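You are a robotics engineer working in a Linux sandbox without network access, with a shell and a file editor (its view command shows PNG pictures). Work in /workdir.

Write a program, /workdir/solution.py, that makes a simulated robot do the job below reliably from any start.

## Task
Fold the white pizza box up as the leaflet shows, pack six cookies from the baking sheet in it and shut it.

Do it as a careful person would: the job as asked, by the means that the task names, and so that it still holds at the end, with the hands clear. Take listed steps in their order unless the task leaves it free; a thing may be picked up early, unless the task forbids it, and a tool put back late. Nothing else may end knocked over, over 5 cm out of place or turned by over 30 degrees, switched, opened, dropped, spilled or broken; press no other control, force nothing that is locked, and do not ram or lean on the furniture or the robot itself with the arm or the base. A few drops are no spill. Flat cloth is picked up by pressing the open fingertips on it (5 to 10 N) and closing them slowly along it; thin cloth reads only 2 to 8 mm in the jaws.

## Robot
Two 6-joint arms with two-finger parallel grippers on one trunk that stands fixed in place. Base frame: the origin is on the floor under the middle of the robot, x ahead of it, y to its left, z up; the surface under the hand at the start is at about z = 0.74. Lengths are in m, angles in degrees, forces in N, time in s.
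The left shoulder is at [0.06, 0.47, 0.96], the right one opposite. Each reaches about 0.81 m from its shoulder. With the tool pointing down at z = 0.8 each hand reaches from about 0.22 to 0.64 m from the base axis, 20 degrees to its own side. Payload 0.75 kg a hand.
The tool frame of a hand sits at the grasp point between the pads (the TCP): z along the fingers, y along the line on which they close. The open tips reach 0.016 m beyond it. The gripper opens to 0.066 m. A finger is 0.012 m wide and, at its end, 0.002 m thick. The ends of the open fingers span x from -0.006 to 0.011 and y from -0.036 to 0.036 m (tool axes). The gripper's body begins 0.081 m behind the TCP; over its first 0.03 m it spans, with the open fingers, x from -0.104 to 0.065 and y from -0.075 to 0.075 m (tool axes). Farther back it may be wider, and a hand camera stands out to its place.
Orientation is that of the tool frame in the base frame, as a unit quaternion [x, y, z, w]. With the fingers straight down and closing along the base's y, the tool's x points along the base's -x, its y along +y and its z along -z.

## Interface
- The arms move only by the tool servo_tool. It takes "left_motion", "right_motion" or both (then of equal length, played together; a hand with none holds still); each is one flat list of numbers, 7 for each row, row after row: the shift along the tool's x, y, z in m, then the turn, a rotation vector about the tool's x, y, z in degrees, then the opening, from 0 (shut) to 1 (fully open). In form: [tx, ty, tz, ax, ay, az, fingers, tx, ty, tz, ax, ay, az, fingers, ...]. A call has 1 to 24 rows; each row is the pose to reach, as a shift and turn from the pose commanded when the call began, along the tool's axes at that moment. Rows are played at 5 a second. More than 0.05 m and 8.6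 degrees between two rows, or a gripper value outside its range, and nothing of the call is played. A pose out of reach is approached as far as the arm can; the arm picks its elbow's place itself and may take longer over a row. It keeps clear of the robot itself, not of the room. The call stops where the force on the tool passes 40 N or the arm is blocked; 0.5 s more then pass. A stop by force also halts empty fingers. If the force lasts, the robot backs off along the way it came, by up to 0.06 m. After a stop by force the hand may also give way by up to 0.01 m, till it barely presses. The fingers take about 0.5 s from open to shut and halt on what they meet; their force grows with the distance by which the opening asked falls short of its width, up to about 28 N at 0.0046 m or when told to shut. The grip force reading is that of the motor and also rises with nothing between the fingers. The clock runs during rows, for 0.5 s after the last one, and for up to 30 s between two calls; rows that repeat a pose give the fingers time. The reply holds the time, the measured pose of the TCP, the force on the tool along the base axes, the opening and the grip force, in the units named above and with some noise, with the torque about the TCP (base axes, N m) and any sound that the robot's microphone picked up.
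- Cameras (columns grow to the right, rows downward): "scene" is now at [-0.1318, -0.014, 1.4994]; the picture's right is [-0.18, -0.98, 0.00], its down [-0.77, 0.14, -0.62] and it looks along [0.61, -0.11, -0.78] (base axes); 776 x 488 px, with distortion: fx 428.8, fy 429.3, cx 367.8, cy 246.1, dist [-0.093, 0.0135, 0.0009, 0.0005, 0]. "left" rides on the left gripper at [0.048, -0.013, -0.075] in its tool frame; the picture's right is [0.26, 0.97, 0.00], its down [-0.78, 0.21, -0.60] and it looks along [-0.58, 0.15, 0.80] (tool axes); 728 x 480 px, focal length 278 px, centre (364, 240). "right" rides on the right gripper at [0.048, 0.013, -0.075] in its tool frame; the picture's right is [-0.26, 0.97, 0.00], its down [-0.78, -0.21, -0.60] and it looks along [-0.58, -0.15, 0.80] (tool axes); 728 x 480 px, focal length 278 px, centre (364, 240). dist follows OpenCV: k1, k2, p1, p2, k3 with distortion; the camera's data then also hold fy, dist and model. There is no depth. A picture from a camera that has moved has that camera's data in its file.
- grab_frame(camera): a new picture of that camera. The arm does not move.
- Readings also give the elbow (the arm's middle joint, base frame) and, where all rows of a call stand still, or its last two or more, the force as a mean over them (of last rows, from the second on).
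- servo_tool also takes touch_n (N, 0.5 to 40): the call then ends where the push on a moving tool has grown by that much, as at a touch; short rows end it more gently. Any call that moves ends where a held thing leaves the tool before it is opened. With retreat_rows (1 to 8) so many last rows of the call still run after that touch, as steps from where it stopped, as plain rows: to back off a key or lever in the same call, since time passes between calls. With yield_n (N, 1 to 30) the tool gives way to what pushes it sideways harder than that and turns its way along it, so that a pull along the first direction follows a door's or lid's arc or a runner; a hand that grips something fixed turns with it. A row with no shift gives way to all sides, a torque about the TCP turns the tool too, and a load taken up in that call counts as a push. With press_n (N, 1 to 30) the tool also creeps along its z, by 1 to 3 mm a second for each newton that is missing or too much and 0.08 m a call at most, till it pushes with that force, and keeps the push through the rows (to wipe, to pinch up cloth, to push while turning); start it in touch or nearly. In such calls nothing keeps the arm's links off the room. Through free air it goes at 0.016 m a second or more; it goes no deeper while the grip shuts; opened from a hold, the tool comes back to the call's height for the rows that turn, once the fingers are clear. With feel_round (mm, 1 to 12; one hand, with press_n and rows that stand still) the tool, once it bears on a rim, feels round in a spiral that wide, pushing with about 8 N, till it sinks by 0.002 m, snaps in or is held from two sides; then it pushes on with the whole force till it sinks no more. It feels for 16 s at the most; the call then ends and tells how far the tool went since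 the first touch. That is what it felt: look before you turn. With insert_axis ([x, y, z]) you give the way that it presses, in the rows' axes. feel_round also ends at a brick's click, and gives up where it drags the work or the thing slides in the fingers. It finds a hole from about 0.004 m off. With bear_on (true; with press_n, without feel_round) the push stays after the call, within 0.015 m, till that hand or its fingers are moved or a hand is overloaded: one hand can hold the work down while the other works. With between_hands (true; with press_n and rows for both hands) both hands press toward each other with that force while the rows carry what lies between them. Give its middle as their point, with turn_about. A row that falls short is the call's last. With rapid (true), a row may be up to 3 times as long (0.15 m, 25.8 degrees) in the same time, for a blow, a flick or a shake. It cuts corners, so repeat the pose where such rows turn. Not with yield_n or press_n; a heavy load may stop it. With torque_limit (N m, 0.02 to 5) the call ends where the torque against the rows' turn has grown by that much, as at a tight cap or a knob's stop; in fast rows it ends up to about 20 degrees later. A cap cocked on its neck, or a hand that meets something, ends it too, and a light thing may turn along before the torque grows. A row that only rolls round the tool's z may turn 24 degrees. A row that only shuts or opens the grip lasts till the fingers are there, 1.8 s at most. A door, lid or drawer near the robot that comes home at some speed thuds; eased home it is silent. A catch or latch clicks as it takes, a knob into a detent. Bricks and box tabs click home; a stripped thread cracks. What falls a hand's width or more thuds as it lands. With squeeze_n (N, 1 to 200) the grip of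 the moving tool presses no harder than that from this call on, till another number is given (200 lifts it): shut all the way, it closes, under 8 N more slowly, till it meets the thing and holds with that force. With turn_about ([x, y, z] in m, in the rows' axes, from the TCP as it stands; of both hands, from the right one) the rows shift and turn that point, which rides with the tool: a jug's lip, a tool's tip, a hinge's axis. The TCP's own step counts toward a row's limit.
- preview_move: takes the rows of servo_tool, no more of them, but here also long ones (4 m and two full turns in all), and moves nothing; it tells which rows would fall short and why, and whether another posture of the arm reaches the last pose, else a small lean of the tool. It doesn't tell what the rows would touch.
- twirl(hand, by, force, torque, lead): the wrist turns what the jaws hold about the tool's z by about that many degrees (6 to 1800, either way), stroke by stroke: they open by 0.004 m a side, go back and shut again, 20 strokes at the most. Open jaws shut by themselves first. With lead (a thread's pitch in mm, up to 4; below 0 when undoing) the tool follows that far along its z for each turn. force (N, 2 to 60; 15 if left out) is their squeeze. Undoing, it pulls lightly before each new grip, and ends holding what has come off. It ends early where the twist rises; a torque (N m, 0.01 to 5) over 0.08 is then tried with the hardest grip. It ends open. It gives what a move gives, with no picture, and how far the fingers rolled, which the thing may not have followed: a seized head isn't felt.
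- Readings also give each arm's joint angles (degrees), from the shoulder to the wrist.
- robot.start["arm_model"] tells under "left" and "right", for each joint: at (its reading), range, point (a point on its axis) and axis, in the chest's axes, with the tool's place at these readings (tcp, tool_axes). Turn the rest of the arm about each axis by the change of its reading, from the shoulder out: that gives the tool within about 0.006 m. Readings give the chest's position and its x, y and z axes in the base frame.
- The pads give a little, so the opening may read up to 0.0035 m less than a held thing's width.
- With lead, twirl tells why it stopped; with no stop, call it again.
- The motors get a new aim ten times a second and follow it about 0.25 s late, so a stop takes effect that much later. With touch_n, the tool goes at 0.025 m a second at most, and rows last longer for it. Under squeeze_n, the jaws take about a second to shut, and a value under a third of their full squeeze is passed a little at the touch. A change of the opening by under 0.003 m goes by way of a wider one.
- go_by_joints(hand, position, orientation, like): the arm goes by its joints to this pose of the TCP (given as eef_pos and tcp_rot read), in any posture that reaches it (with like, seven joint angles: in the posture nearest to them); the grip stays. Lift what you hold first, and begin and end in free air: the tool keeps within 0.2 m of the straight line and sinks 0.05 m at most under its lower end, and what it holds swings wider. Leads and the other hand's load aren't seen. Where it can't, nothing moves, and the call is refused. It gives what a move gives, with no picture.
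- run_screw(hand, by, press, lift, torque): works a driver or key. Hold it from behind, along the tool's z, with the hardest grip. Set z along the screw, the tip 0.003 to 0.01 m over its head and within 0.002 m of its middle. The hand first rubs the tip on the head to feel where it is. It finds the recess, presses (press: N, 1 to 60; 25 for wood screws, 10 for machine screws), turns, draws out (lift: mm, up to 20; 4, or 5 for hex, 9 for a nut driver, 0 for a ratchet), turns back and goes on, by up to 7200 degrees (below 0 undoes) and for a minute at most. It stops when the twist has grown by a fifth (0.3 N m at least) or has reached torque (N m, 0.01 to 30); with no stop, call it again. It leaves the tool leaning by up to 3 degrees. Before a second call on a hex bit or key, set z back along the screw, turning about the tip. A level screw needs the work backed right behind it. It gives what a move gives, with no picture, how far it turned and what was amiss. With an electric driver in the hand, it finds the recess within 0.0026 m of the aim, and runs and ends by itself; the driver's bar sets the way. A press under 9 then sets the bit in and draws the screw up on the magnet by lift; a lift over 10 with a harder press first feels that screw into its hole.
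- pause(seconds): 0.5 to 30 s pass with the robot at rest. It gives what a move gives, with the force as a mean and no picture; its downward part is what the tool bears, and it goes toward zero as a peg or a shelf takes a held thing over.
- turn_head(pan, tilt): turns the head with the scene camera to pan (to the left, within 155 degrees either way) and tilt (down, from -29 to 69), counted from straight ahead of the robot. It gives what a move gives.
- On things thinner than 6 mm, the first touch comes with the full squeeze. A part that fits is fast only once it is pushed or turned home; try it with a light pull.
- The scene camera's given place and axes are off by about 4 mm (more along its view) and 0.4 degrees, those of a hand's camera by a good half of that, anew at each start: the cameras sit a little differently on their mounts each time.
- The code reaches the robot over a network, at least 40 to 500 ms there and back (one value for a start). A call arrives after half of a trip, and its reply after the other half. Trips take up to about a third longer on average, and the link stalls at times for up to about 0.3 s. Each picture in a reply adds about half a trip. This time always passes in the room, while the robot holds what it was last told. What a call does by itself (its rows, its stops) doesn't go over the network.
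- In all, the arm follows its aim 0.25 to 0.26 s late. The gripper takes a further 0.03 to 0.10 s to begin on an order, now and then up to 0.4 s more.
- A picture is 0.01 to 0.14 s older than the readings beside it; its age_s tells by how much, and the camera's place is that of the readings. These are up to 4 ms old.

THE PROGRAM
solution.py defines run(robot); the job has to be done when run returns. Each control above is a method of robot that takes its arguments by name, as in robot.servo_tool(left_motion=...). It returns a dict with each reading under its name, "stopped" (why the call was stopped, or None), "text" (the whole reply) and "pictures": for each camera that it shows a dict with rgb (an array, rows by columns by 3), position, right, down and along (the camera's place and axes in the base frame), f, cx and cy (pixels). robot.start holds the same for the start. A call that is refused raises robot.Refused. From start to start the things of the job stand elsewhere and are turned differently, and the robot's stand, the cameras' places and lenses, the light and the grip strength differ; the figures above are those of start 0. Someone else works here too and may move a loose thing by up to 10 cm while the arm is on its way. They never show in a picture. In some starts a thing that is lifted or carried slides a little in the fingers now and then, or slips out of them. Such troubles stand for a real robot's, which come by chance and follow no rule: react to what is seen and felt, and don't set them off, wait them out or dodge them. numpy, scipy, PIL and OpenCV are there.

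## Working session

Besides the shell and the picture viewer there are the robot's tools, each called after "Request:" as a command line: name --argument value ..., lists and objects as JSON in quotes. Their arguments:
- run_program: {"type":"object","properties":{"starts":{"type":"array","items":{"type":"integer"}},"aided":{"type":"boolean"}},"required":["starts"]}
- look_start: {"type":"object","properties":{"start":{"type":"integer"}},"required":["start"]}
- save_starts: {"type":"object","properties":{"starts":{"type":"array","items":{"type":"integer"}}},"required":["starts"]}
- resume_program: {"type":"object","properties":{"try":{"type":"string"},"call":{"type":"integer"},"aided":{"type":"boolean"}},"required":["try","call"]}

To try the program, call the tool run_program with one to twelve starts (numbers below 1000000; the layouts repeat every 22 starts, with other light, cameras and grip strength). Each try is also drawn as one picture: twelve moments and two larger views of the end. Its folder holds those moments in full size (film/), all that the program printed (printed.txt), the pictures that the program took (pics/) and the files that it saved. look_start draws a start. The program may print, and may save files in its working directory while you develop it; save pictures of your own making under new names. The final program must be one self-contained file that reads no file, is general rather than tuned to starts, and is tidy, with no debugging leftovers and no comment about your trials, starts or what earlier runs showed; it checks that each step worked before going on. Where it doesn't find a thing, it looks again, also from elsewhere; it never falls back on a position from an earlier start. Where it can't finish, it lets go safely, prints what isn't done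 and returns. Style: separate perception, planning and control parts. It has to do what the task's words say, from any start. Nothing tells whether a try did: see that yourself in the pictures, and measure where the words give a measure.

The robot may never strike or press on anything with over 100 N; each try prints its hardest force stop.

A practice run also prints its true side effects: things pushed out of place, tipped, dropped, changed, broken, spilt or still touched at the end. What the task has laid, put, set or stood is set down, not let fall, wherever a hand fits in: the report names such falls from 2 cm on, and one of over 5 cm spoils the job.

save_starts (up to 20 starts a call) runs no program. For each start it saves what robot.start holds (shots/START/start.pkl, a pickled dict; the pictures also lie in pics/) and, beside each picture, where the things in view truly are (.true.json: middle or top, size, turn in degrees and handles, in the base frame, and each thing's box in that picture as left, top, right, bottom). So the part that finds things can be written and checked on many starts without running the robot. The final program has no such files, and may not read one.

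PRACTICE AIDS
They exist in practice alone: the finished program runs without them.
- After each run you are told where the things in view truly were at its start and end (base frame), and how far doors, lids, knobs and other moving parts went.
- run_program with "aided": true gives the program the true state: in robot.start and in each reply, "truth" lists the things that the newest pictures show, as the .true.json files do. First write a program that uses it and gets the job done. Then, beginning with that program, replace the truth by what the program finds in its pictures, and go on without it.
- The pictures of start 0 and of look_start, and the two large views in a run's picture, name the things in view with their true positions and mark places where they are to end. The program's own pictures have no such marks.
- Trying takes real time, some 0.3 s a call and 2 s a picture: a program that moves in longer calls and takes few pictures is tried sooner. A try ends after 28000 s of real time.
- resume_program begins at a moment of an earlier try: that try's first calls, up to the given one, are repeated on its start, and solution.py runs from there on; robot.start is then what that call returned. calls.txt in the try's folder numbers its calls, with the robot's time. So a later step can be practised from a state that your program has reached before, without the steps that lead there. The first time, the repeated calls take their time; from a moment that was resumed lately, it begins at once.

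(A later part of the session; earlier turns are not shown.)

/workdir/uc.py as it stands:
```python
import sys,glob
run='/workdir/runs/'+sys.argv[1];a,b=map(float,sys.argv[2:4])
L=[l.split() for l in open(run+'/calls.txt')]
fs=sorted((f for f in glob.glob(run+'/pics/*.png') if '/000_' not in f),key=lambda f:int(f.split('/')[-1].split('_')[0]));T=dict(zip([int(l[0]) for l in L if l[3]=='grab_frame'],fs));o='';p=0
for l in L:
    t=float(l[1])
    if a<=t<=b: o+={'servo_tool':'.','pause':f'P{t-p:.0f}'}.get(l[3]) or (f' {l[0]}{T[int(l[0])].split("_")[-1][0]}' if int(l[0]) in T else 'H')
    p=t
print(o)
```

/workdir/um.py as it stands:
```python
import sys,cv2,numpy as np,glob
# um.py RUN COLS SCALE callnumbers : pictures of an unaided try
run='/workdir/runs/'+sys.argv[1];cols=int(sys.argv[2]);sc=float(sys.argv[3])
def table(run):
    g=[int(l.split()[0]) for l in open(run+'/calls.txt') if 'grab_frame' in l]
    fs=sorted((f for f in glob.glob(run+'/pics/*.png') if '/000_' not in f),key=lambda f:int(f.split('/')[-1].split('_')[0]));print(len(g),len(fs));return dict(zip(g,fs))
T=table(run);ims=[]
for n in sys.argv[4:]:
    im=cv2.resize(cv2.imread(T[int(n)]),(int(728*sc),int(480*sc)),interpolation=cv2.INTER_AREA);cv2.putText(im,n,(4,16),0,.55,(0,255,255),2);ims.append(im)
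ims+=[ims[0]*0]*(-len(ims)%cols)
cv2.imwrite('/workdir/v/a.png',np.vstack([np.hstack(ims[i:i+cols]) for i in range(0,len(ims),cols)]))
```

Request:
run_program --starts '[331,333,335,336,338,339,341,343,345,347,348,350]'

```text
start 331: the program ran to its end; ended at 1002 s after 563 calls; force stops 0; side effects: none; picture: runs/069_start331/film.png
truly, at the start (base frame, m): white pizza box middle [0.322, -0.074, 0.741], turned 158.0 degrees; cookie middle [0.317, 0.225, 0.753], turned 114.0 degrees; white pizza box inside top [0.322, -0.076, 0.743], turned 158.0 degrees; cookie middle [0.481, 0.237, 0.753], turned -86.0 degrees; cookie middle [0.393, 0.311, 0.753], turned 64.0 degrees; cookie middle [0.475, 0.317, 0.753], turned -36.0 degrees; cookie middle [0.399, 0.231, 0.753], turned 14.0 degrees; cookie middle [0.311, 0.305, 0.753], turned 164.0 degrees; stand pillar middle [0.466, 0.402, 0.789], turned -90.0 degrees; stand pillar middle [0.518, 0.402, 0.789], turned -90.0 degrees; pink ice cream ball middle [0.476, 0.49, 0.771], turned -20.0 degrees; white pizza box right side middle [0.21, -0.029, 0.741], turned to 0.0 degrees (shut 90.0, open 0.0); white pizza box front wall middle [0.369, 0.043, 0.741], turned to -0.0 degrees (shut 90.0, open 0.0); white pizza box right front ear middle [0.258, 0.089, 0.741], turned to -0.0 degrees (shut 90.0, open 0.0); wafer roll middle [0.566, 0.402, 0.783], turned -90.0 degrees; white pizza box wall top middle [0.379, 0.068, 0.741], turned to -0.0 degrees (shut 90.0, open 0.0)
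truly, at the end (base frame, m): white pizza box middle [0.357, -0.073, 0.742], turned 177.0 degrees; cookie middle [0.317, 0.225, 0.753], turned 114.0 degrees; white pizza box inside top [0.357, -0.075, 0.743], turned 177.0 degrees; cookie middle [0.481, 0.237, 0.753], turned -86.0 degrees; cookie middle [0.393, 0.311, 0.753], turned 64.0 degrees; cookie middle [0.475, 0.317, 0.753], turned -36.0 degrees; cookie middle [0.399, 0.231, 0.753], turned 14.0 degrees; cookie middle [0.311, 0.305, 0.753], turned 164.0 degrees; white pizza box lid flap middle [0.339, -0.435, 0.742], turned to 0.2 degrees (shut 90.0, open 0.0); stand pillar middle [0.466, 0.402, 0.789], turned -90.0 degrees; white pizza box lid middle [0.345, -0.319, 0.741], turned to 0.2 degrees (shut 90.0, open 0.0); pink ice cream ball middle [0.476, 0.49, 0.771], turned -20.0 degrees; white pizza box right lid wing middle [0.234, -0.317, 0.742], turned to 0.2 degrees (shut 90.0, open 0.0); purple t-shirt middle [0.289, -0.657, 0.771]; stand pillar middle [0.518, 0.402, 0.789], turned -90.0 degrees; white pizza box left lid wing middle [0.455, -0.328, 0.742], turned to 0.8 degrees (shut 90.0, open 0.0)
truly, parts that move: white pizza box right side turns from 90 (shut) to 0 (open) degrees: 0 at the start, 0 to 136.9 on the way, 81.5 at the end; white pizza box front wall turns from 90 (shut) to 0 (open) degrees: -0 at the start, -0.1 to 90.6 on the way, 51.4 at the end; white pizza box right front ear turns from 90 (shut) to 0 (open) degrees: -0 at the start, -3.5 to 144.7 on the way, 85.7 at the end; white pizza box wall top turns from 90 (shut) to 0 (open) degrees: -0 at the start, -0 to 92.2 on the way, 22.8 at the end; white pizza box lid flap turns from 90 (shut) to 0 (open) degrees: 0 at the start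, 0 to 0.2 on the way, 0.2 at the end; white pizza box left lid wing turns from 90 (shut) to 0 (open) degrees: 0 at the start, 0 to 1 on the way, 0.8 at the end; white pizza box lid turns from 90 (shut) to 0 (open) degrees: -0 at the start, -0.1 to 0.2 on the way, 0.2 at the end; white pizza box back wall turns from 90 (shut) to 0 (open) degrees: -0 at the start, -1.2 to 1.7 on the way, -0.2 at the end
folding the front wall and locking it: the box has been moved
folding the front wall and locking it: the inner wall did not roll in
folding the front wall and locking it: the inner wall did not roll in
folding the front wall and locking it: the inner wall did not roll in
folding the front wall and locking it: the inner wall did not roll in
folding the front wall and locking it: the inner wall did not roll in
folding the front wall and locking it: the inner wall did not roll in
folding the front wall and locking it: the inner wall did not roll in
Gave up at: folding the front wall and locking it. Not done: folding and locking the front wall, folding the lid's wings and flap, packing six cookies, shutting the lid.

start 333: the program ran to its end; ended at 854 s after 508 calls; force stops 1, the hardest at 40 N; side effects: none; picture: runs/069_start333/film.png
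truly, at the start (base frame, m): white pizza box middle [0.334, -0.065, 0.741], turned 143.0 degrees; cookie middle [0.42, 0.314, 0.753], turned 52.0 degrees; white pizza box inside top [0.333, -0.066, 0.743], turned 143.0 degrees; cookie middle [0.408, 0.234, 0.753], turned 1.0 degrees; cookie middle [0.339, 0.326, 0.753], turned 151.0 degrees; cookie middle [0.327, 0.247, 0.753], turned 102.0 degrees; cookie middle [0.501, 0.301, 0.753], turned -48.0 degrees; cookie middle [0.489, 0.222, 0.753], turned -98.0 degrees; white pizza box front wall middle [0.41, 0.036, 0.741], turned to -0.0 degrees (shut 90.0, open 0.0); white pizza box wall top middle [0.426, 0.058, 0.741], turned to -0.0 degrees (shut 90.0, open 0.0); white pizza box right side middle [0.238, 0.007, 0.741], turned to 0.0 degrees (shut 90.0, open 0.0); white pizza box inner wall middle [0.442, 0.079, 0.741], turned to 0.0 degrees (shut 90.0, open 0.0); white pizza box right front ear middle [0.314, 0.109, 0.741], turned to 0.0 degrees (shut 90.0, open 0.0); white pizza box left side middle [0.431, -0.137, 0.741], turned to 0.0 degrees (shut 90.0, open 0.0); white pizza box left front ear middle [0.507, -0.035, 0.741], turned to -0.0 degrees (shut 90.0, open 0.0); white pizza box back wall middle [0.259, -0.166, 0.741], turned to -0.0 degrees (shut 90.0, open 0.0)
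truly, at the end (base frame, m): white pizza box middle [0.389, -0.063, 0.742], turned 170.0 degrees; cookie middle [0.42, 0.314, 0.753], turned 52.0 degrees; white pizza box inside top [0.389, -0.065, 0.743], turned 170.0 degrees; cookie middle [0.408, 0.234, 0.753], turned 1.0 degrees; cookie middle [0.339, 0.326, 0.753], turned 151.0 degrees; cookie middle [0.327, 0.247, 0.753], turned 102.0 degrees; cookie middle [0.501, 0.301, 0.753], turned -48.0 degrees; cookie middle [0.489, 0.222, 0.753], turned -98.0 degrees; white pizza box lid flap middle [0.329, -0.42, 0.742], turned to 0.4 degrees (shut 90.0, open 0.0); purple t-shirt middle [0.289, -0.607, 0.771]; stand pillar middle [0.466, 0.452, 0.789], turned -90.0 degrees; white pizza box lid middle [0.348, -0.306, 0.741], turned to 0.0 degrees (shut 90.0, open 0.0); pink ice cream ball middle [0.476, 0.54, 0.771], turned -20.0 degrees; stand pillar middle [0.518, 0.452, 0.789], turned -90.0 degrees; white pizza box right lid wing middle [0.238, -0.291, 0.742], turned to 1.2 degrees (shut 90.0, open 0.0); white pizza box left lid wing middle [0.457, -0.328, 0.742], turned to 0.5 degrees (shut 90.0, open 0.0)
truly, parts that move: white pizza box front wall turns from 90 (shut) to 0 (open) degrees: -0 at the start, -0.1 to 90.6 on the way, 24.6 at the end; white pizza box wall top turns from 90 (shut) to 0 (open) degrees: -0 at the start, -0 to 78.6 on the way, 41.7 at the end; white pizza box right side turns from 90 (shut) to 0 (open) degrees: 0 at the start, 0 to 138.7 on the way, 83 at the end; white pizza box inner wall turns from 90 (shut) to 0 (open) degrees: 0 at the start, 0 to 113.3 on the way, 66.1 at the end; white pizza box right front ear turns from 90 (shut) to 0 (open) degrees: 0 at the start, -6.3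 to 148.6 on the way, 87.6 at the end; white pizza box left side turns from 90 (shut) to 0 (open) degrees: 0 at the start, 0 to 137.1 on the way, 81.3 at the end; white pizza box left front ear turns from 90 (shut) to 0 (open) degrees: -0 at the start, -3.7 to 144 on the way, 84.8 at the end; white pizza box back wall turns from 90 (shut) to 0 (open) degrees: -0 at the start, -2.3 to 13.2 on the way, -0 at the end
touching down with the right hand: stopped in row 2 (right hand): the force on the tool passed its limit at 40 N (the readings are from after the stop); the commanded pose is now the measured one
folding the front wall and locking it: the box has been moved
folding the front wall and locking it: the inner wall did not roll in
Gave up at: folding the front wall and locking it. Not done: folding and locking the front wall, folding the lid's wings and flap, packing six cookies, shutting the lid.

start 335: the program ran to its end; ended at 1273 s after 744 calls; force stops 5, the hardest at 43 N; side effects: none; picture: runs/069_start335/film.png
truly, at the start (base frame, m): white pizza box middle [0.311, -0.299, 0.741], turned -157.0 degrees; cookie middle [0.36, 0.051, 0.753], turned -3.0 degrees; white pizza box inside top [0.312, -0.301, 0.743], turned -157.0 degrees; cookie middle [0.298, 0.147, 0.753], turned 147.0 degrees; cookie middle [0.378, 0.128, 0.753], turned 47.0 degrees; cookie middle [0.28, 0.069, 0.753], turned 97.0 degrees; cookie middle [0.458, 0.11, 0.753], turned -53.0 degrees; cookie middle [0.439, 0.032, 0.753], turned -103.0 degrees; stand pillar middle [0.466, 0.252, 0.789], turned -90.0 degrees; baking sheet middle [0.369, 0.089, 0.742], turned 77.0 degrees; stand pillar middle [0.518, 0.252, 0.789], turned -90.0 degrees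; white pizza box left side middle [0.423, -0.253, 0.741], turned to 0.0 degrees (shut 90.0, open 0.0); wafer roll middle [0.566, 0.252, 0.783], turned -90.0 degrees; white pizza box front wall middle [0.263, -0.183, 0.741], turned to -0.0 degrees (shut 90.0, open 0.0); white pizza box left front ear middle [0.373, -0.135, 0.741], turned to -0.0 degrees (shut 90.0, open 0.0); pink ice cream ball middle [0.476, 0.34, 0.771], turned -20.0 degrees
truly, at the end (base frame, m): pink ice cream ball middle [0.476, 0.34, 0.771], turned -20.0 degrees; white pizza box right back ear middle [0.255, -0.218, 0.766], turned to 90.0 degrees (shut 90.0, open 0.0); white pizza box back wall middle [0.323, -0.205, 0.766], turned to 87.4 degrees (shut 90.0, open 0.0); stand pillar middle [0.466, 0.252, 0.789], turned -90.0 degrees; purple ice cream ball middle [0.546, 0.34, 0.771], turned 120.0 degrees; stand pillar middle [0.518, 0.252, 0.789], turned -90.0 degrees; white pizza box lid middle [0.3, -0.113, 0.79], turned to 92.5 degrees (shut 90.0, open 0.0); white pizza box right lid wing middle [0.21, -0.132, 0.771], turned to 90.1 degrees (shut 90.0, open 0.0); cone stand base middle [0.566, 0.605, 0.749], turned -90.0 degrees; purple t-shirt middle [0.289, -0.807, 0.771]; wafer roll middle [0.566, 0.252, 0.783], turned -90.0 degrees; white pizza box right side middle [0.204, -0.13, 0.766], turned to 89.5 degrees (shut 90.0, open 0.0); blue ice cream ball middle [0.616, 0.34, 0.771], turned -90.0 degrees; wafer roll middle [0.602, 0.252, 0.783], turned -90.0 degrees; topping board middle [0.601, 0.3, 0.755], turned -90.0 degrees
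truly, parts that move: white pizza box left side turns from 90 (shut) to 0 (open) degrees: 0 at the start, 0 to 134.6 on the way, 89.5 at the end; white pizza box front wall turns from 90 (shut) to 0 (open) degrees: -0 at the start, -0.2 to 90.6 on the way, 89.4 at the end; white pizza box left front ear turns from 90 (shut) to 0 (open) degrees: -0 at the start, -0.7 to 143 on the way, 89.6 at the end; white pizza box wall top turns from 90 (shut) to 0 (open) degrees: 0 at the start, 0 to 94 on the way, 93 at the end; white pizza box inner wall turns from 90 (shut) to 0 (open) degrees: 0 at the start, 0 to 110.9 on the way, 86.2 at the end; white pizza box back wall turns from 90 (shut) to 0 (open) degrees: -0 at the start, -1.8 to 90.5 on the way, 87.4 at the end; white pizza box left back ear turns from 90 (shut) to 0 (open) degrees: 0 at the start, -0.5 to 161.4 on the way, 89.5 at the end; white pizza box right side turns from 90 (shut) to 0 (open) degrees: 0 at the start, 0 to 137.6 on the way, 89.5 at the end
touching down with the right hand: stopped in row 4 (right hand): the force on the tool passed its limit at 43 N (the readings are from after the stop); the commanded pose is now the measured one
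touching down with the right hand: stopped in row 4 (right hand): the force on the tool passed its limit at 43 N (the readings are from after the stop); the commanded pose is now the measured one
Done: the box is folded, packed with six cookies and shut.

start 336: the program ran to its end; ended at 1194 s after 673 calls; force stops 0; side effects: none; picture: runs/069_start336/film.png
truly, at the start (base frame, m): white pizza box middle [0.374, -0.221, 0.741], turned 175.0 degrees; cookie middle [0.397, 0.12, 0.753], turned -47.0 degrees; white pizza box inside top [0.374, -0.223, 0.743], turned 175.0 degrees; cookie middle [0.32, 0.142, 0.753], turned -97.0 degrees; cookie middle [0.343, 0.221, 0.753], turned 3.0 degrees; cookie middle [0.297, 0.064, 0.753], turned 163.0 degrees; cookie middle [0.373, 0.041, 0.753], turned -147.0 degrees; cookie middle [0.42, 0.198, 0.753], turned 53.0 degrees; baking sheet middle [0.358, 0.131, 0.742], turned -17.0 degrees; white pizza box front wall middle [0.386, -0.096, 0.741], turned to -0.0 degrees (shut 90.0, open 0.0); white pizza box wall top middle [0.388, -0.068, 0.741], turned to -0.0 degrees (shut 90.0, open 0.0); white pizza box right front ear middle [0.266, -0.083, 0.741], turned to -0.0 degrees (shut 90.0, open 0.0); white pizza box inner wall middle [0.391, -0.042, 0.741], turned to 0.0 degrees (shut 90.0, open 0.0); white pizza box right side middle [0.254, -0.21, 0.741], turned to 0.0 degrees (shut 90.0, open 0.0); stand pillar middle [0.516, 0.252, 0.789], turned -90.0 degrees; white pizza box left front ear middle [0.506, -0.105, 0.741], turned to -0.0 degrees (shut 90.0, open 0.0)
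truly, at the end (base frame, m): white pizza box right back ear middle [0.304, -0.267, 0.766], turned to 90.0 degrees (shut 90.0, open 0.0); white pizza box back wall middle [0.37, -0.245, 0.766], turned to 87.4 degrees (shut 90.0, open 0.0); white pizza box right lid wing middle [0.248, -0.188, 0.77], turned to 91.2 degrees (shut 90.0, open 0.0); pink ice cream ball middle [0.526, 0.34, 0.771], turned -20.0 degrees; white pizza box right side middle [0.242, -0.186, 0.766], turned to 89.6 degrees (shut 90.0, open 0.0); white pizza box lid middle [0.334, -0.156, 0.789], turned to 92.9 degrees (shut 90.0, open 0.0); stand pillar middle [0.516, 0.252, 0.789], turned -90.0 degrees; purple ice cream ball middle [0.596, 0.34, 0.771], turned 120.0 degrees; stand pillar middle [0.568, 0.252, 0.789], turned -90.0 degrees; purple t-shirt middle [0.339, -0.807, 0.771]; baking sheet middle [0.358, 0.131, 0.742], turned -17.0 degrees; white pizza box left side middle [0.421, -0.113, 0.766], turned to 89.7 degrees (shut 90.0, open 0.0); cone stand base middle [0.616, 0.605, 0.749], turned -90.0 degrees; wafer roll middle [0.616, 0.252, 0.783], turned -90.0 degrees; white pizza box wall top middle [0.294, -0.058, 0.789], turned to 93.3 degrees (shut 90.0, open 0.0)
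truly, parts that move: white pizza box front wall turns from 90 (shut) to 0 (open) degrees: -0 at the start, -0.5 to 90.6 on the way, 89.4 at the end; white pizza box wall top turns from 90 (shut) to 0 (open) degrees: -0 at the start, -0 to 97.2 on the way, 93.3 at the end; white pizza box right front ear turns from 90 (shut) to 0 (open) degrees: -0 at the start, -5.1 to 146.6 on the way, 89.6 at the end; white pizza box inner wall turns from 90 (shut) to 0 (open) degrees: 0 at the start, 0 to 110.3 on the way, 85.9 at the end; white pizza box right side turns from 90 (shut) to 0 (open) degrees: 0 at the start, 0 to 137.9 on the way, 89.6 at the end; white pizza box left front ear turns from 90 (shut) to 0 (open) degrees: -0 at the start, -5 to 142.6 on the way, 89.6 at the end; white pizza box left side turns from 90 (shut) to 0 (open) degrees: 0 at the start, 0 to 137.9 on the way, 89.7 at the end; white pizza box right lid wing turns from 90 (shut) to 0 (open) degrees: 0 at the start, 0 to 164.5 on the way, 91.2 at the end
Done: the box is folded, packed with six cookies and shut.

start 338: the program ran to its end; ended at 1404 s after 846 calls; force stops 4, the hardest at 40 N; side effects: none; picture: runs/069_start338/film.png
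truly, at the start (base frame, m): white pizza box middle [0.38, -0.275, 0.741], turned 168.0 degrees; cookie middle [0.478, 0.087, 0.753], turned -64.0 degrees; white pizza box inside top [0.379, -0.276, 0.743], turned 168.0 degrees; cookie middle [0.323, -0.01, 0.753], turned 146.0 degrees; cookie middle [0.487, 0.008, 0.753], turned -14.0 degrees; cookie middle [0.405, -0.001, 0.753], turned -114.0 degrees; cookie middle [0.396, 0.079, 0.753], turned -164.0 degrees; cookie middle [0.315, 0.07, 0.753], turned 96.0 degrees; baking sheet middle [0.401, 0.039, 0.742], turned -84.0 degrees; stand pillar middle [0.516, 0.252, 0.789], turned -90.0 degrees; stand pillar middle [0.568, 0.252, 0.789], turned -90.0 degrees; white pizza box front wall middle [0.405, -0.151, 0.741], turned to -0.0 degrees (shut 90.0, open 0.0); white pizza box wall top middle [0.411, -0.125, 0.741], turned to -0.0 degrees (shut 90.0, open 0.0); white pizza box right front ear middle [0.287, -0.125, 0.741], turned to -0.0 degrees (shut 90.0, open 0.0); white pizza box right side middle [0.261, -0.25, 0.741], turned to 0.0 degrees (shut 90.0, open 0.0); wafer roll middle [0.616, 0.252, 0.783], turned -90.0 degrees
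truly, at the end (base frame, m): white pizza box back wall middle [0.454, -0.259, 0.766], turned to 90.1 degrees (shut 90.0, open 0.0); pink ice cream ball middle [0.526, 0.34, 0.771], turned -20.0 degrees; stand pillar middle [0.516, 0.252, 0.789], turned -90.0 degrees; white pizza box right lid wing middle [0.381, -0.146, 0.767], turned to 91.4 degrees (shut 90.0, open 0.0); white pizza box right side middle [0.376, -0.143, 0.766], turned to 89.4 degrees (shut 90.0, open 0.0); purple ice cream ball middle [0.596, 0.34, 0.771], turned 120.0 degrees; white pizza box lid middle [0.471, -0.164, 0.786], turned to 91.8 degrees (shut 90.0, open 0.0); stand pillar middle [0.568, 0.252, 0.789], turned -90.0 degrees; purple t-shirt middle [0.339, -0.807, 0.771]; cone stand base middle [0.616, 0.605, 0.749], turned -90.0 degrees; wafer roll middle [0.616, 0.252, 0.783], turned -90.0 degrees
truly, parts that move: white pizza box front wall turns from 90 (shut) to 0 (open) degrees: -0 at the start, -0.2 to 90.6 on the way, 89.4 at the end; white pizza box wall top turns from 90 (shut) to 0 (open) degrees: -0 at the start, -0 to 89.2 on the way, 88.4 at the end; white pizza box right front ear turns from 90 (shut) to 0 (open) degrees: -0 at the start, -5 to 146.5 on the way, 89.6 at the end; white pizza box right side turns from 90 (shut) to 0 (open) degrees: 0 at the start, 0 to 137.9 on the way, 89.4 at the end; white pizza box inner wall turns from 90 (shut) to 0 (open) degrees: 0 at the start, 0 to 111 on the way, 90.8 at the end; white pizza box left front ear turns from 90 (shut) to 0 (open) degrees: -0 at the start, -4.5 to 151.6 on the way, 89.6 at the end; white pizza box left side turns from 90 (shut) to 0 (open) degrees: 0 at the start, 0 to 137.5 on the way, 89.4 at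 the end; white pizza box back wall turns from 90 (shut) to 0 (open) degrees: -0 at the start, -0.6 to 90.5 on the way, 90.1 at the end
Done: the box is folded, packed with six cookies and shut.

start 339: the program ran to its end; ended at 1224 s after 726 calls; force stops 2, the hardest at 43 N; side effects: none; picture: runs/069_start339/film.png
truly, at the start (base frame, m): white pizza box middle [0.368, -0.261, 0.741], turned -169.0 degrees; cookie middle [0.306, 0.07, 0.753], turned 174.0 degrees; white pizza box inside top [0.369, -0.262, 0.743], turned -169.0 degrees; cookie middle [0.465, 0.108, 0.753], turned -26.0 degrees; cookie middle [0.484, 0.03, 0.753], turned -76.0 degrees; cookie middle [0.404, 0.011, 0.753], turned 24.0 degrees; cookie middle [0.325, -0.008, 0.753], turned 124.0 degrees; cookie middle [0.386, 0.089, 0.753], turned 74.0 degrees; stand pillar middle [0.466, 0.252, 0.789], turned -90.0 degrees; baking sheet middle [0.395, 0.05, 0.742], turned 104.0 degrees; stand pillar middle [0.518, 0.252, 0.789], turned -90.0 degrees; wafer roll middle [0.566, 0.252, 0.783], turned -90.0 degrees; pink ice cream ball middle [0.476, 0.34, 0.771], turned -20.0 degrees; wafer roll middle [0.602, 0.252, 0.783], turned -90.0 degrees; white pizza box front wall middle [0.344, -0.137, 0.741], turned to -0.0 degrees (shut 90.0, open 0.0); purple ice cream ball middle [0.546, 0.34, 0.771], turned 120.0 degrees
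truly, at the end (base frame, m): white pizza box middle [0.377, -0.2, 0.741], turned -178.0 degrees; white pizza box back wall middle [0.381, -0.303, 0.766], turned to 88.0 degrees (shut 90.0, open 0.0); pink ice cream ball middle [0.476, 0.34, 0.771], turned -20.0 degrees; white pizza box lid middle [0.377, -0.207, 0.786], turned to 94.0 degrees (shut 90.0, open 0.0); white pizza box right lid wing middle [0.286, -0.208, 0.767], turned to 92.5 degrees (shut 90.0, open 0.0); white pizza box right side middle [0.281, -0.204, 0.766], turned to 89.6 degrees (shut 90.0, open 0.0); stand pillar middle [0.466, 0.252, 0.789], turned -90.0 degrees; purple ice cream ball middle [0.546, 0.34, 0.771], turned 120.0 degrees; stand pillar middle [0.518, 0.252, 0.789], turned -90.0 degrees; white pizza box left side middle [0.473, -0.197, 0.766], turned to 90.4 degrees (shut 90.0, open 0.0); cone stand base middle [0.566, 0.605, 0.749], turned -90.0 degrees; wafer roll middle [0.566, 0.252, 0.783], turned -90.0 degrees; white pizza box wall top middle [0.373, -0.102, 0.789], turned to 93.3 degrees (shut 90.0, open 0.0); purple t-shirt middle [0.289, -0.807, 0.771]; white pizza box lid flap middle [0.374, -0.11, 0.763], turned to 85.8 degrees (shut 90.0, open 0.0); blue ice cream ball middle [0.616, 0.34, 0.771], turned -90.0 degrees
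truly, parts that move: white pizza box front wall turns from 90 (shut) to 0 (open) degrees: -0 at the start, -0.2 to 90.6 on the way, 89.4 at the end; white pizza box wall top turns from 90 (shut) to 0 (open) degrees: -0 at the start, -0.3 to 97.2 on the way, 93.3 at the end; white pizza box left side turns from 90 (shut) to 0 (open) degrees: 0 at the start, 0 to 138 on the way, 90.4 at the end; white pizza box right side turns from 90 (shut) to 0 (open) degrees: 0 at the start, 0 to 137.7 on the way, 89.6 at the end; white pizza box inner wall turns from 90 (shut) to 0 (open) degrees: 0 at the start, 0 to 110.7 on the way, 85.8 at the end; white pizza box left front ear turns from 90 (shut) to 0 (open) degrees: -0 at the start, -5.2 to 148.2 on the way, 89.6 at the end; white pizza box right front ear turns from 90 (shut) to 0 (open) degrees: -0 at the start, -4.8 to 145.3 on the way, 89.6 at the end; white pizza box right back ear turns from 90 (shut) to 0 (open) degrees: 0 at the start, -1.1 to 161.7 on the way, 91.4 at the end
Done: the box is folded, packed with six cookies and shut.

start 341: the program ran to its end; ended at 1483 s after 735 calls; force stops 2, the hardest at 40 N; side effects: none; picture: runs/069_start341/film.png
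truly, at the start (base frame, m): white pizza box middle [0.446, -0.249, 0.741], turned -168.0 degrees; cookie middle [0.39, 0.085, 0.753], turned 157.0 degrees; white pizza box inside top [0.446, -0.251, 0.743], turned -168.0 degrees; cookie middle [0.381, 0.166, 0.753], turned 57.0 degrees; cookie middle [0.46, 0.176, 0.753], turned 7.0 degrees; cookie middle [0.47, 0.094, 0.753], turned 107.0 degrees; cookie middle [0.4, 0.003, 0.753], turned -103.0 degrees; cookie middle [0.48, 0.013, 0.753], turned -153.0 degrees; white pizza box right front ear middle [0.302, -0.149, 0.741], turned to -0.0 degrees (shut 90.0, open 0.0); white pizza box front wall middle [0.42, -0.126, 0.741], turned to -0.0 degrees (shut 90.0, open 0.0); white pizza box wall top middle [0.415, -0.099, 0.741], turned to -0.0 degrees (shut 90.0, open 0.0); white pizza box inner wall middle [0.409, -0.073, 0.741], turned to 0.0 degrees (shut 90.0, open 0.0); white pizza box right side middle [0.328, -0.274, 0.741], turned to 0.0 degrees (shut 90.0, open 0.0); baking sheet middle [0.43, 0.09, 0.742], turned -173.0 degrees; white pizza box left front ear middle [0.538, -0.1, 0.741], turned to -0.0 degrees (shut 90.0, open 0.0); white pizza box left side middle [0.564, -0.224, 0.741], turned to 0.0 degrees (shut 90.0, open 0.0)
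truly, at the end (base frame, m): white pizza box middle [0.503, -0.156, 0.741], turned 177.0 degrees; cookie middle [0.454, -0.115, 0.752], turned -42.0 degrees; white pizza box back wall middle [0.497, -0.258, 0.766], turned to 87.6 degrees (shut 90.0, open 0.0); white pizza box right lid wing middle [0.411, -0.155, 0.767], turned to 90.6 degrees (shut 90.0, open 0.0); white pizza box right side middle [0.407, -0.15, 0.766], turned to 89.5 degrees (shut 90.0, open 0.0); white pizza box lid middle [0.503, -0.163, 0.786], turned to 94.3 degrees (shut 90.0, open 0.0); pink ice cream ball middle [0.626, 0.34, 0.771], turned -20.0 degrees; stand pillar middle [0.616, 0.252, 0.789], turned -90.0 degrees
truly, parts that move: white pizza box right front ear turns from 90 (shut) to 0 (open) degrees: -0 at the start, -3.1 to 149.3 on the way, 89.6 at the end; white pizza box front wall turns from 90 (shut) to 0 (open) degrees: -0 at the start, -0.1 to 90.6 on the way, 89.4 at the end; white pizza box wall top turns from 90 (shut) to 0 (open) degrees: -0 at the start, -0.4 to 92.7 on the way, 91.9 at the end; white pizza box inner wall turns from 90 (shut) to 0 (open) degrees: 0 at the start, 0 to 111.6 on the way, 87.3 at the end; white pizza box right side turns from 90 (shut) to 0 (open) degrees: 0 at the start, 0 to 136.6 on the way, 89.5 at the end; white pizza box left front ear turns from 90 (shut) to 0 (open) degrees: -0 at the start, -6.5 to 149 on the way, 89.6 at the end; white pizza box left side turns from 90 (shut) to 0 (open) degrees: 0 at the start, 0 to 138.8 on the way, 89.8 at the end; white pizza box right back ear turns from 90 (shut) to 0 (open) degrees: 0 at the start, -3.3 to 161.7 on the way, 89.4 at the end
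Done: the box is folded, packed with six cookies and shut.

start 343: the program ran to its end; ended at 1205 s after 717 calls; force stops 1, the hardest at 40 N; side effects: none; picture: runs/069_start343/film.png
truly, at the start (base frame, m): white pizza box middle [0.356, -0.199, 0.741], turned -148.0 degrees; cookie middle [0.478, 0.12, 0.753], turned -20.0 degrees; white pizza box inside top [0.357, -0.201, 0.743], turned -148.0 degrees; cookie middle [0.478, 0.2, 0.753], turned -70.0 degrees; cookie middle [0.396, 0.2, 0.753], turned -170.0 degrees; cookie middle [0.314, 0.12, 0.753], turned 140.0 degrees; cookie middle [0.314, 0.2, 0.753], turned 90.0 degrees; cookie middle [0.396, 0.12, 0.753], turned -120.0 degrees; white pizza box front wall middle [0.29, -0.092, 0.741], turned to -0.0 degrees (shut 90.0, open 0.0); white pizza box wall top middle [0.276, -0.069, 0.741], turned to 0.0 degrees (shut 90.0, open 0.0); stand pillar middle [0.516, 0.352, 0.789], turned -90.0 degrees; white pizza box inner wall middle [0.262, -0.046, 0.741], turned to 0.0 degrees (shut 90.0, open 0.0); white pizza box left front ear middle [0.392, -0.027, 0.741], turned to -0.0 degrees (shut 90.0, open 0.0); baking sheet middle [0.396, 0.16, 0.742], turned -90.0 degrees; white pizza box left side middle [0.459, -0.136, 0.741], turned to 0.0 degrees (shut 90.0, open 0.0); stand pillar middle [0.568, 0.352, 0.789], turned -90.0 degrees
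truly, at the end (base frame, m): stand pillar middle [0.516, 0.352, 0.789], turned -90.0 degrees; pink ice cream ball middle [0.526, 0.44, 0.771], turned -20.0 degrees; purple t-shirt middle [0.339, -0.707, 0.771]; stand pillar middle [0.568, 0.352, 0.789], turned -90.0 degrees; purple ice cream ball middle [0.596, 0.44, 0.771], turned 120.0 degrees; wafer roll middle [0.616, 0.352, 0.783], turned -90.0 degrees; baking sheet middle [0.396, 0.16, 0.742], turned -90.0 degrees; wafer roll middle [0.652, 0.352, 0.783], turned -90.0 degrees; white pizza box back wall middle [0.47, -0.138, 0.766], turned to 87.4 degrees (shut 90.0, open 0.0); blue ice cream ball middle [0.666, 0.44, 0.771], turned -90.0 degrees; topping board middle [0.651, 0.4, 0.755], turned -90.0 degrees
truly, parts that move: white pizza box front wall turns from 90 (shut) to 0 (open) degrees: -0 at the start, -0.9 to 90.6 on the way, 89.4 at the end; white pizza box wall top turns from 90 (shut) to 0 (open) degrees: 0 at the start, -0.5 to 91.4 on the way, 90.2 at the end; white pizza box inner wall turns from 90 (shut) to 0 (open) degrees: 0 at the start, 0 to 110.2 on the way, 88.9 at the end; white pizza box left front ear turns from 90 (shut) to 0 (open) degrees: -0 at the start, -0.8 to 150.7 on the way, 89.6 at the end; white pizza box left side turns from 90 (shut) to 0 (open) degrees: 0 at the start, 0 to 134.6 on the way, 89.4 at the end; white pizza box right side turns from 90 (shut) to 0 (open) degrees: 0 at the start, 0 to 137.3 on the way, 89.4 at the end; white pizza box right back ear turns from 90 (shut) to 0 (open) degrees: 0 at the start, -4.3 to 162 on the way, 90 at the end; white pizza box right lid wing turns from 90 (shut) to 0 (open) degrees: 0 at the start, 0 to 160.8 on the way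, 90.8 at the end
Done: the box is folded, packed with six cookies and shut.

start 345: the program ran to its end; ended at 1422 s after 745 calls; force stops 1, the hardest at 40 N; side effects: none; picture: runs/069_start345/film.png
truly, at the start (base frame, m): white pizza box middle [0.351, -0.24, 0.741], turned -158.0 degrees; cookie middle [0.334, 0.04, 0.753], turned -169.0 degrees; white pizza box inside top [0.351, -0.242, 0.743], turned -158.0 degrees; cookie middle [0.38, 0.216, 0.753], turned 81.0 degrees; cookie middle [0.302, 0.2, 0.753], turned 31.0 degrees; cookie middle [0.412, 0.055, 0.753], turned -119.0 degrees; cookie middle [0.396, 0.136, 0.753], turned -19.0 degrees; cookie middle [0.318, 0.12, 0.753], turned -69.0 degrees; baking sheet middle [0.357, 0.128, 0.742], turned 11.0 degrees; white pizza box front wall middle [0.303, -0.123, 0.741], turned to -0.0 degrees (shut 90.0, open 0.0); white pizza box wall top middle [0.293, -0.098, 0.741], turned to -0.0 degrees (shut 90.0, open 0.0); white pizza box inner wall middle [0.283, -0.073, 0.741], turned to 0.0 degrees (shut 90.0, open 0.0); white pizza box left front ear middle [0.415, -0.077, 0.741], turned to -0.0 degrees (shut 90.0, open 0.0); stand pillar middle [0.516, 0.252, 0.789], turned -90.0 degrees; white pizza box left side middle [0.463, -0.195, 0.741], turned to 0.0 degrees (shut 90.0, open 0.0); white pizza box right side middle [0.239, -0.285, 0.741], turned to 0.0 degrees (shut 90.0, open 0.0)
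truly, at the end (base frame, m): white pizza box back wall middle [0.35, -0.266, 0.766], turned to 89.6 degrees (shut 90.0, open 0.0); pink ice cream ball middle [0.526, 0.34, 0.771], turned -20.0 degrees; white pizza box lid middle [0.34, -0.17, 0.786], turned to 92.3 degrees (shut 90.0, open 0.0); white pizza box right lid wing middle [0.248, -0.177, 0.767], turned to 90.6 degrees (shut 90.0, open 0.0); white pizza box right side middle [0.243, -0.175, 0.766], turned to 89.4 degrees (shut 90.0, open 0.0); stand pillar middle [0.516, 0.252, 0.789], turned -90.0 degrees; purple ice cream ball middle [0.596, 0.34, 0.771], turned 120.0 degrees; stand pillar middle [0.568, 0.252, 0.789], turned -90.0 degrees; white pizza box left side middle [0.436, -0.155, 0.766], turned to 89.8 degrees (shut 90.0, open 0.0); purple t-shirt middle [0.339, -0.807, 0.771]; baking sheet middle [0.358, 0.128, 0.742], turned 11.0 degrees; cone stand base middle [0.616, 0.605, 0.749], turned -90.0 degrees; white pizza box wall top middle [0.329, -0.067, 0.79], turned to 90.5 degrees (shut 90.0, open 0.0); wafer roll middle [0.616, 0.252, 0.783], turned -90.0 degrees; white pizza box right front ear middle [0.262, -0.074, 0.766], turned to 89.6 degrees (shut 90.0, open 0.0)
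truly, parts that move: white pizza box front wall turns from 90 (shut) to 0 (open) degrees: -0 at the start, -0.1 to 90.6 on the way, 89.4 at the end; white pizza box wall top turns from 90 (shut) to 0 (open) degrees: -0 at the start, -0.3 to 91.2 on the way, 90.5 at the end; white pizza box inner wall turns from 90 (shut) to 0 (open) degrees: 0 at the start, 0 to 110.5 on the way, 88.7 at the end; white pizza box left front ear turns from 90 (shut) to 0 (open) degrees: -0 at the start, -4.5 to 143.8 on the way, 89.6 at the end; white pizza box left side turns from 90 (shut) to 0 (open) degrees: 0 at the start, 0 to 137.5 on the way, 89.8 at the end; white pizza box right side turns from 90 (shut) to 0 (open) degrees: 0 at the start, 0 to 136.8 on the way, 89.4 at the end; white pizza box right back ear turns from 90 (shut) to 0 (open) degrees: 0 at the start, -1.1 to 162.9 on the way, 89.6 at the end; white pizza box right lid wing turns from 90 (shut) to 0 (open) degrees: 0 at the start, 0 to 166.3 on the way, 90.6 at the end
Done: the box is folded, packed with six cookies and shut.

start 347: the program ran to its end; ended at 1366 s after 731 calls; force stops 0; side effects: none; picture: runs/069_start347/film.png
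truly, at the start (base frame, m): white pizza box middle [0.361, -0.142, 0.741], turned 168.0 degrees; cookie middle [0.332, 0.128, 0.753], turned 124.0 degrees; white pizza box inside top [0.361, -0.144, 0.743], turned 168.0 degrees; cookie middle [0.392, 0.225, 0.753], turned 74.0 degrees; cookie middle [0.313, 0.205, 0.753], turned 174.0 degrees; cookie middle [0.491, 0.167, 0.753], turned -76.0 degrees; cookie middle [0.472, 0.244, 0.753], turned -26.0 degrees; cookie middle [0.412, 0.147, 0.753], turned 24.0 degrees; white pizza box front wall middle [0.386, -0.019, 0.741], turned to -0.0 degrees (shut 90.0, open 0.0); stand pillar middle [0.466, 0.352, 0.789], turned -90.0 degrees; white pizza box right side middle [0.243, -0.118, 0.741], turned to 0.0 degrees (shut 90.0, open 0.0); white pizza box wall top middle [0.392, 0.008, 0.741], turned to -0.0 degrees (shut 90.0, open 0.0); white pizza box right front ear middle [0.269, 0.007, 0.741], turned to -0.0 degrees (shut 90.0, open 0.0); white pizza box inner wall middle [0.397, 0.034, 0.741], turned to 0.0 degrees (shut 90.0, open 0.0); stand pillar middle [0.518, 0.352, 0.789], turned -90.0 degrees; white pizza box left side middle [0.479, -0.166, 0.741], turned to 0.0 degrees (shut 90.0, open 0.0)
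truly, at the end (base frame, m): stand pillar middle [0.466, 0.352, 0.789], turned -90.0 degrees; pink ice cream ball middle [0.476, 0.44, 0.771], turned -20.0 degrees; stand pillar middle [0.518, 0.352, 0.789], turned -90.0 degrees; purple t-shirt middle [0.289, -0.707, 0.771]; purple ice cream ball middle [0.546, 0.44, 0.771], turned 120.0 degrees; wafer roll middle [0.566, 0.352, 0.783], turned -90.0 degrees; baking sheet middle [0.402, 0.186, 0.742], turned 104.0 degrees; wafer roll middle [0.602, 0.352, 0.783], turned -90.0 degrees; blue ice cream ball middle [0.616, 0.44, 0.771], turned -90.0 degrees; white pizza box back wall middle [0.418, -0.141, 0.766], turned to 87.9 degrees (shut 90.0, open 0.0); topping board middle [0.601, 0.4, 0.755], turned -90.0 degrees; wafer roll middle [0.638, 0.352, 0.783], turned -90.0 degrees; checked dishcloth middle [0.551, -0.697, 0.741]
truly, parts that move: white pizza box front wall turns from 90 (shut) to 0 (open) degrees: -0 at the start, -0.2 to 90.6 on the way, 89.4 at the end; white pizza box right side turns from 90 (shut) to 0 (open) degrees: 0 at the start, 0 to 137.7 on the way, 89.6 at the end; white pizza box wall top turns from 90 (shut) to 0 (open) degrees: -0 at the start, -0 to 97.7 on the way, 93.1 at the end; white pizza box right front ear turns from 90 (shut) to 0 (open) degrees: -0 at the start, -4.8 to 146.4 on the way, 89.6 at the end; white pizza box inner wall turns from 90 (shut) to 0 (open) degrees: 0 at the start, 0 to 109.6 on the way, 86.1 at the end; white pizza box left side turns from 90 (shut) to 0 (open) degrees: 0 at the start, 0 to 138.4 on the way, 89.8 at the end; white pizza box lid flap turns from 90 (shut) to 0 (open) degrees: 0 at the start, 0 to 130.5 on the way, 85.7 at the end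; white pizza box lid turns from 90 (shut) to 0 (open) degrees: 0 at the start, -1.2 to 94.1 on the way, 94 at the end
Done: the box is folded, packed with six cookies and shut.

start 348: the program ran to its end; ended at 1367 s after 755 calls; force stops 2, the hardest at 43 N; side effects: none; picture: runs/069_start348/film.png
truly, at the start (base frame, m): white pizza box middle [0.31, -0.148, 0.741], turned 178.0 degrees; cookie middle [0.536, 0.124, 0.753], turned -96.0 degrees; white pizza box inside top [0.31, -0.15, 0.743], turned 178.0 degrees; cookie middle [0.463, 0.212, 0.753], turned 54.0 degrees; cookie middle [0.381, 0.22, 0.753], turned 154.0 degrees; cookie middle [0.544, 0.204, 0.753], turned -46.0 degrees; cookie middle [0.455, 0.133, 0.753], turned 4.0 degrees; cookie middle [0.373, 0.141, 0.753], turned 104.0 degrees; white pizza box front wall middle [0.314, -0.022, 0.741], turned to -0.0 degrees (shut 90.0, open 0.0); white pizza box wall top middle [0.314, 0.005, 0.741], turned to -0.0 degrees (shut 90.0, open 0.0); white pizza box right front ear middle [0.193, -0.017, 0.741], turned to -0.0 degrees (shut 90.0, open 0.0); white pizza box inner wall middle [0.315, 0.032, 0.741], turned to 0.0 degrees (shut 90.0, open 0.0); white pizza box right side middle [0.189, -0.144, 0.741], turned to 0.0 degrees (shut 90.0, open 0.0); white pizza box left front ear middle [0.434, -0.024, 0.741], turned to -0.0 degrees (shut 90.0, open 0.0); stand pillar middle [0.466, 0.352, 0.789], turned -90.0 degrees; white pizza box left side middle [0.431, -0.151, 0.741], turned to 0.0 degrees (shut 90.0, open 0.0)
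truly, at the end (base frame, m): stand pillar middle [0.466, 0.352, 0.789], turned -90.0 degrees; pink ice cream ball middle [0.476, 0.44, 0.771], turned -20.0 degrees; stand pillar middle [0.518, 0.352, 0.789], turned -90.0 degrees; purple t-shirt middle [0.289, -0.707, 0.771]; purple ice cream ball middle [0.546, 0.44, 0.771], turned 120.0 degrees; wafer roll middle [0.566, 0.352, 0.783], turned -90.0 degrees; wafer roll middle [0.602, 0.352, 0.783], turned -90.0 degrees; blue ice cream ball middle [0.616, 0.44, 0.771], turned -90.0 degrees; white pizza box back wall middle [0.446, -0.166, 0.766], turned to 87.4 degrees (shut 90.0, open 0.0); topping board middle [0.601, 0.4, 0.755], turned -90.0 degrees; baking sheet middle [0.459, 0.172, 0.742], turned 84.0 degrees; wafer roll middle [0.638, 0.352, 0.783], turned -90.0 degrees; checked dishcloth middle [0.551, -0.7, 0.742]
truly, parts that move: white pizza box front wall turns from 90 (shut) to 0 (open) degrees: -0 at the start, -0.1 to 90.6 on the way, 89.4 at the end; white pizza box wall top turns from 90 (shut) to 0 (open) degrees: -0 at the start, -0 to 97.6 on the way, 92.8 at the end; white pizza box right front ear turns from 90 (shut) to 0 (open) degrees: -0 at the start, -3.3 to 146.2 on the way, 89.6 at the end; white pizza box inner wall turns from 90 (shut) to 0 (open) degrees: 0 at the start, 0 to 110.3 on the way, 86.4 at the end; white pizza box right side turns from 90 (shut) to 0 (open) degrees: 0 at the start, 0 to 136.7 on the way, 89.5 at the end; white pizza box left front ear turns from 90 (shut) to 0 (open) degrees: -0 at the start, -4.4 to 143.9 on the way, 89.6 at the end; white pizza box left side turns from 90 (shut) to 0 (open) degrees: 0 at the start, 0 to 137.5 on the way, 89.8 at the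 end; white pizza box lid flap turns from 90 (shut) to 0 (open) degrees: 0 at the start, 0 to 123.9 on the way, 86.9 at the end
Done: the box is folded, packed with six cookies and shut.

start 350: the program ran to its end; ended at 1413 s after 722 calls; force stops 0; side effects: none; picture: runs/069_start350/film.png
truly, at the start (base frame, m): white pizza box middle [0.404, -0.028, 0.741], turned -175.0 degrees; cookie middle [0.314, 0.22, 0.753], turned 140.0 degrees; white pizza box inside top [0.404, -0.029, 0.743], turned -175.0 degrees; cookie middle [0.396, 0.22, 0.753], turned -120.0 degrees; cookie middle [0.314, 0.3, 0.753], turned 90.0 degrees; cookie middle [0.478, 0.3, 0.753], turned -70.0 degrees; cookie middle [0.396, 0.3, 0.753], turned -170.0 degrees; cookie middle [0.478, 0.22, 0.753], turned -20.0 degrees; white pizza box right side middle [0.283, -0.038, 0.741], turned to 0.0 degrees (shut 90.0, open 0.0); white pizza box right front ear middle [0.272, 0.089, 0.741], turned to -0.0 degrees (shut 90.0, open 0.0); white pizza box front wall middle [0.392, 0.098, 0.741], turned to -0.0 degrees (shut 90.0, open 0.0); white pizza box right back ear middle [0.295, -0.163, 0.741], turned to 0.0 degrees (shut 90.0, open 0.0); white pizza box wall top middle [0.39, 0.125, 0.741], turned to -0.0 degrees (shut 90.0, open 0.0); white pizza box inner wall middle [0.388, 0.152, 0.741], turned to 0.0 degrees (shut 90.0, open 0.0); white pizza box back wall middle [0.415, -0.153, 0.741], turned to -0.0 degrees (shut 90.0, open 0.0); stand pillar middle [0.516, 0.452, 0.789], turned -90.0 degrees
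truly, at the end (base frame, m): purple t-shirt middle [0.339, -0.607, 0.771]; stand pillar middle [0.516, 0.452, 0.789], turned -90.0 degrees; baking sheet middle [0.396, 0.26, 0.742], turned -90.0 degrees; pink ice cream ball middle [0.526, 0.54, 0.771], turned -20.0 degrees; stand pillar middle [0.568, 0.452, 0.789], turned -90.0 degrees; wafer roll middle [0.616, 0.452, 0.783], turned -90.0 degrees; purple ice cream ball middle [0.596, 0.54, 0.771], turned 120.0 degrees; white pizza box back wall middle [0.437, -0.159, 0.766], turned to 87.5 degrees (shut 90.0, open 0.0); wafer roll middle [0.652, 0.452, 0.783], turned -90.0 degrees; checked dishcloth middle [0.601, -0.6, 0.742]; topping board middle [0.651, 0.5, 0.755], turned -90.0 degrees
truly, parts that move: white pizza box right side turns from 90 (shut) to 0 (open) degrees: 0 at the start, 0 to 133.7 on the way, 89.4 at the end; white pizza box right front ear turns from 90 (shut) to 0 (open) degrees: -0 at the start, -0.2 to 148.8 on the way, 89.6 at the end; white pizza box front wall turns from 90 (shut) to 0 (open) degrees: -0 at the start, -0.1 to 90.6 on the way, 89.4 at the end; white pizza box right back ear turns from 90 (shut) to 0 (open) degrees: 0 at the start, -0.1 to 161.7 on the way, 90.5 at the end; white pizza box wall top turns from 90 (shut) to 0 (open) degrees: -0 at the start, -0 to 93 on the way, 92 at the end; white pizza box inner wall turns from 90 (shut) to 0 (open) degrees: 0 at the start, 0 to 110.7 on the way, 87.1 at the end; white pizza box back wall turns from 90 (shut) to 0 (open) degrees: -0 at the start, -1.1 to 90.5 on the way, 87.5 at the end; white pizza box lid flap turns from 90 (shut) to 0 (open) degrees: 0 at the start, 0 to 123.9 on the way, 87.2 at the end
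packing six cookies: stopped in row 10 (left hand): the held thing left the tool; the commanded pose is now the measured one
Done: the box is folded, packed with six cookies and shut.
```

```bash
cd /workdir; python3 uc.py 069_start331 430 700; python3 uc.py 069_start333 430 860
```

```text
...P7.. 234s 235l.. 238s 239r..... 245s 246r. 248s 249r....P7.. 257s 258r. 260s 261r..... 267s 268r. 270s 271r.......... 282s 283l.. 286s 287r.... 292s. 294s 295l........P1... 308s 309r. 311s 312r........ 321s. 323s 324r..... 330s 331r.. 334s 335r.... 340s. 342s 343l.......P1P1...P1........ 365s. 367s 368r.... 373s. 375s 376l........P1...
. 250s 251r..... 257s 258r.. 261s 262l.....P7.. 271s 272l.. 275s 276r.... 281s 282r.. 285s 286l.....P7.. 295s 296l.. 299s 300r........... 312s 313l.. 316s 317r... 321s. 323s 324l........P1... 337s 338r.. 341s 342r........ 351s. 353s 354r..... 360s 361r.. 364s 365r.... 370s. 372s 373l................. 391s. 393s 394r..... 400s 401r. 403s 404r........... 416s 417l.. 420s 421r.......... 432s 433l.. 436s 437r.......... 448s 449l.. 452s 453r........... 465s 466l.. 469s 470r........... 482s 483l.. 486s 487r........... 499s 500l........
```

```bash
cd /workdir && python3 um.py 069_start331 3 0.8 292 294 295 308 309 311 312 321 323
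```

```text
151 151
```

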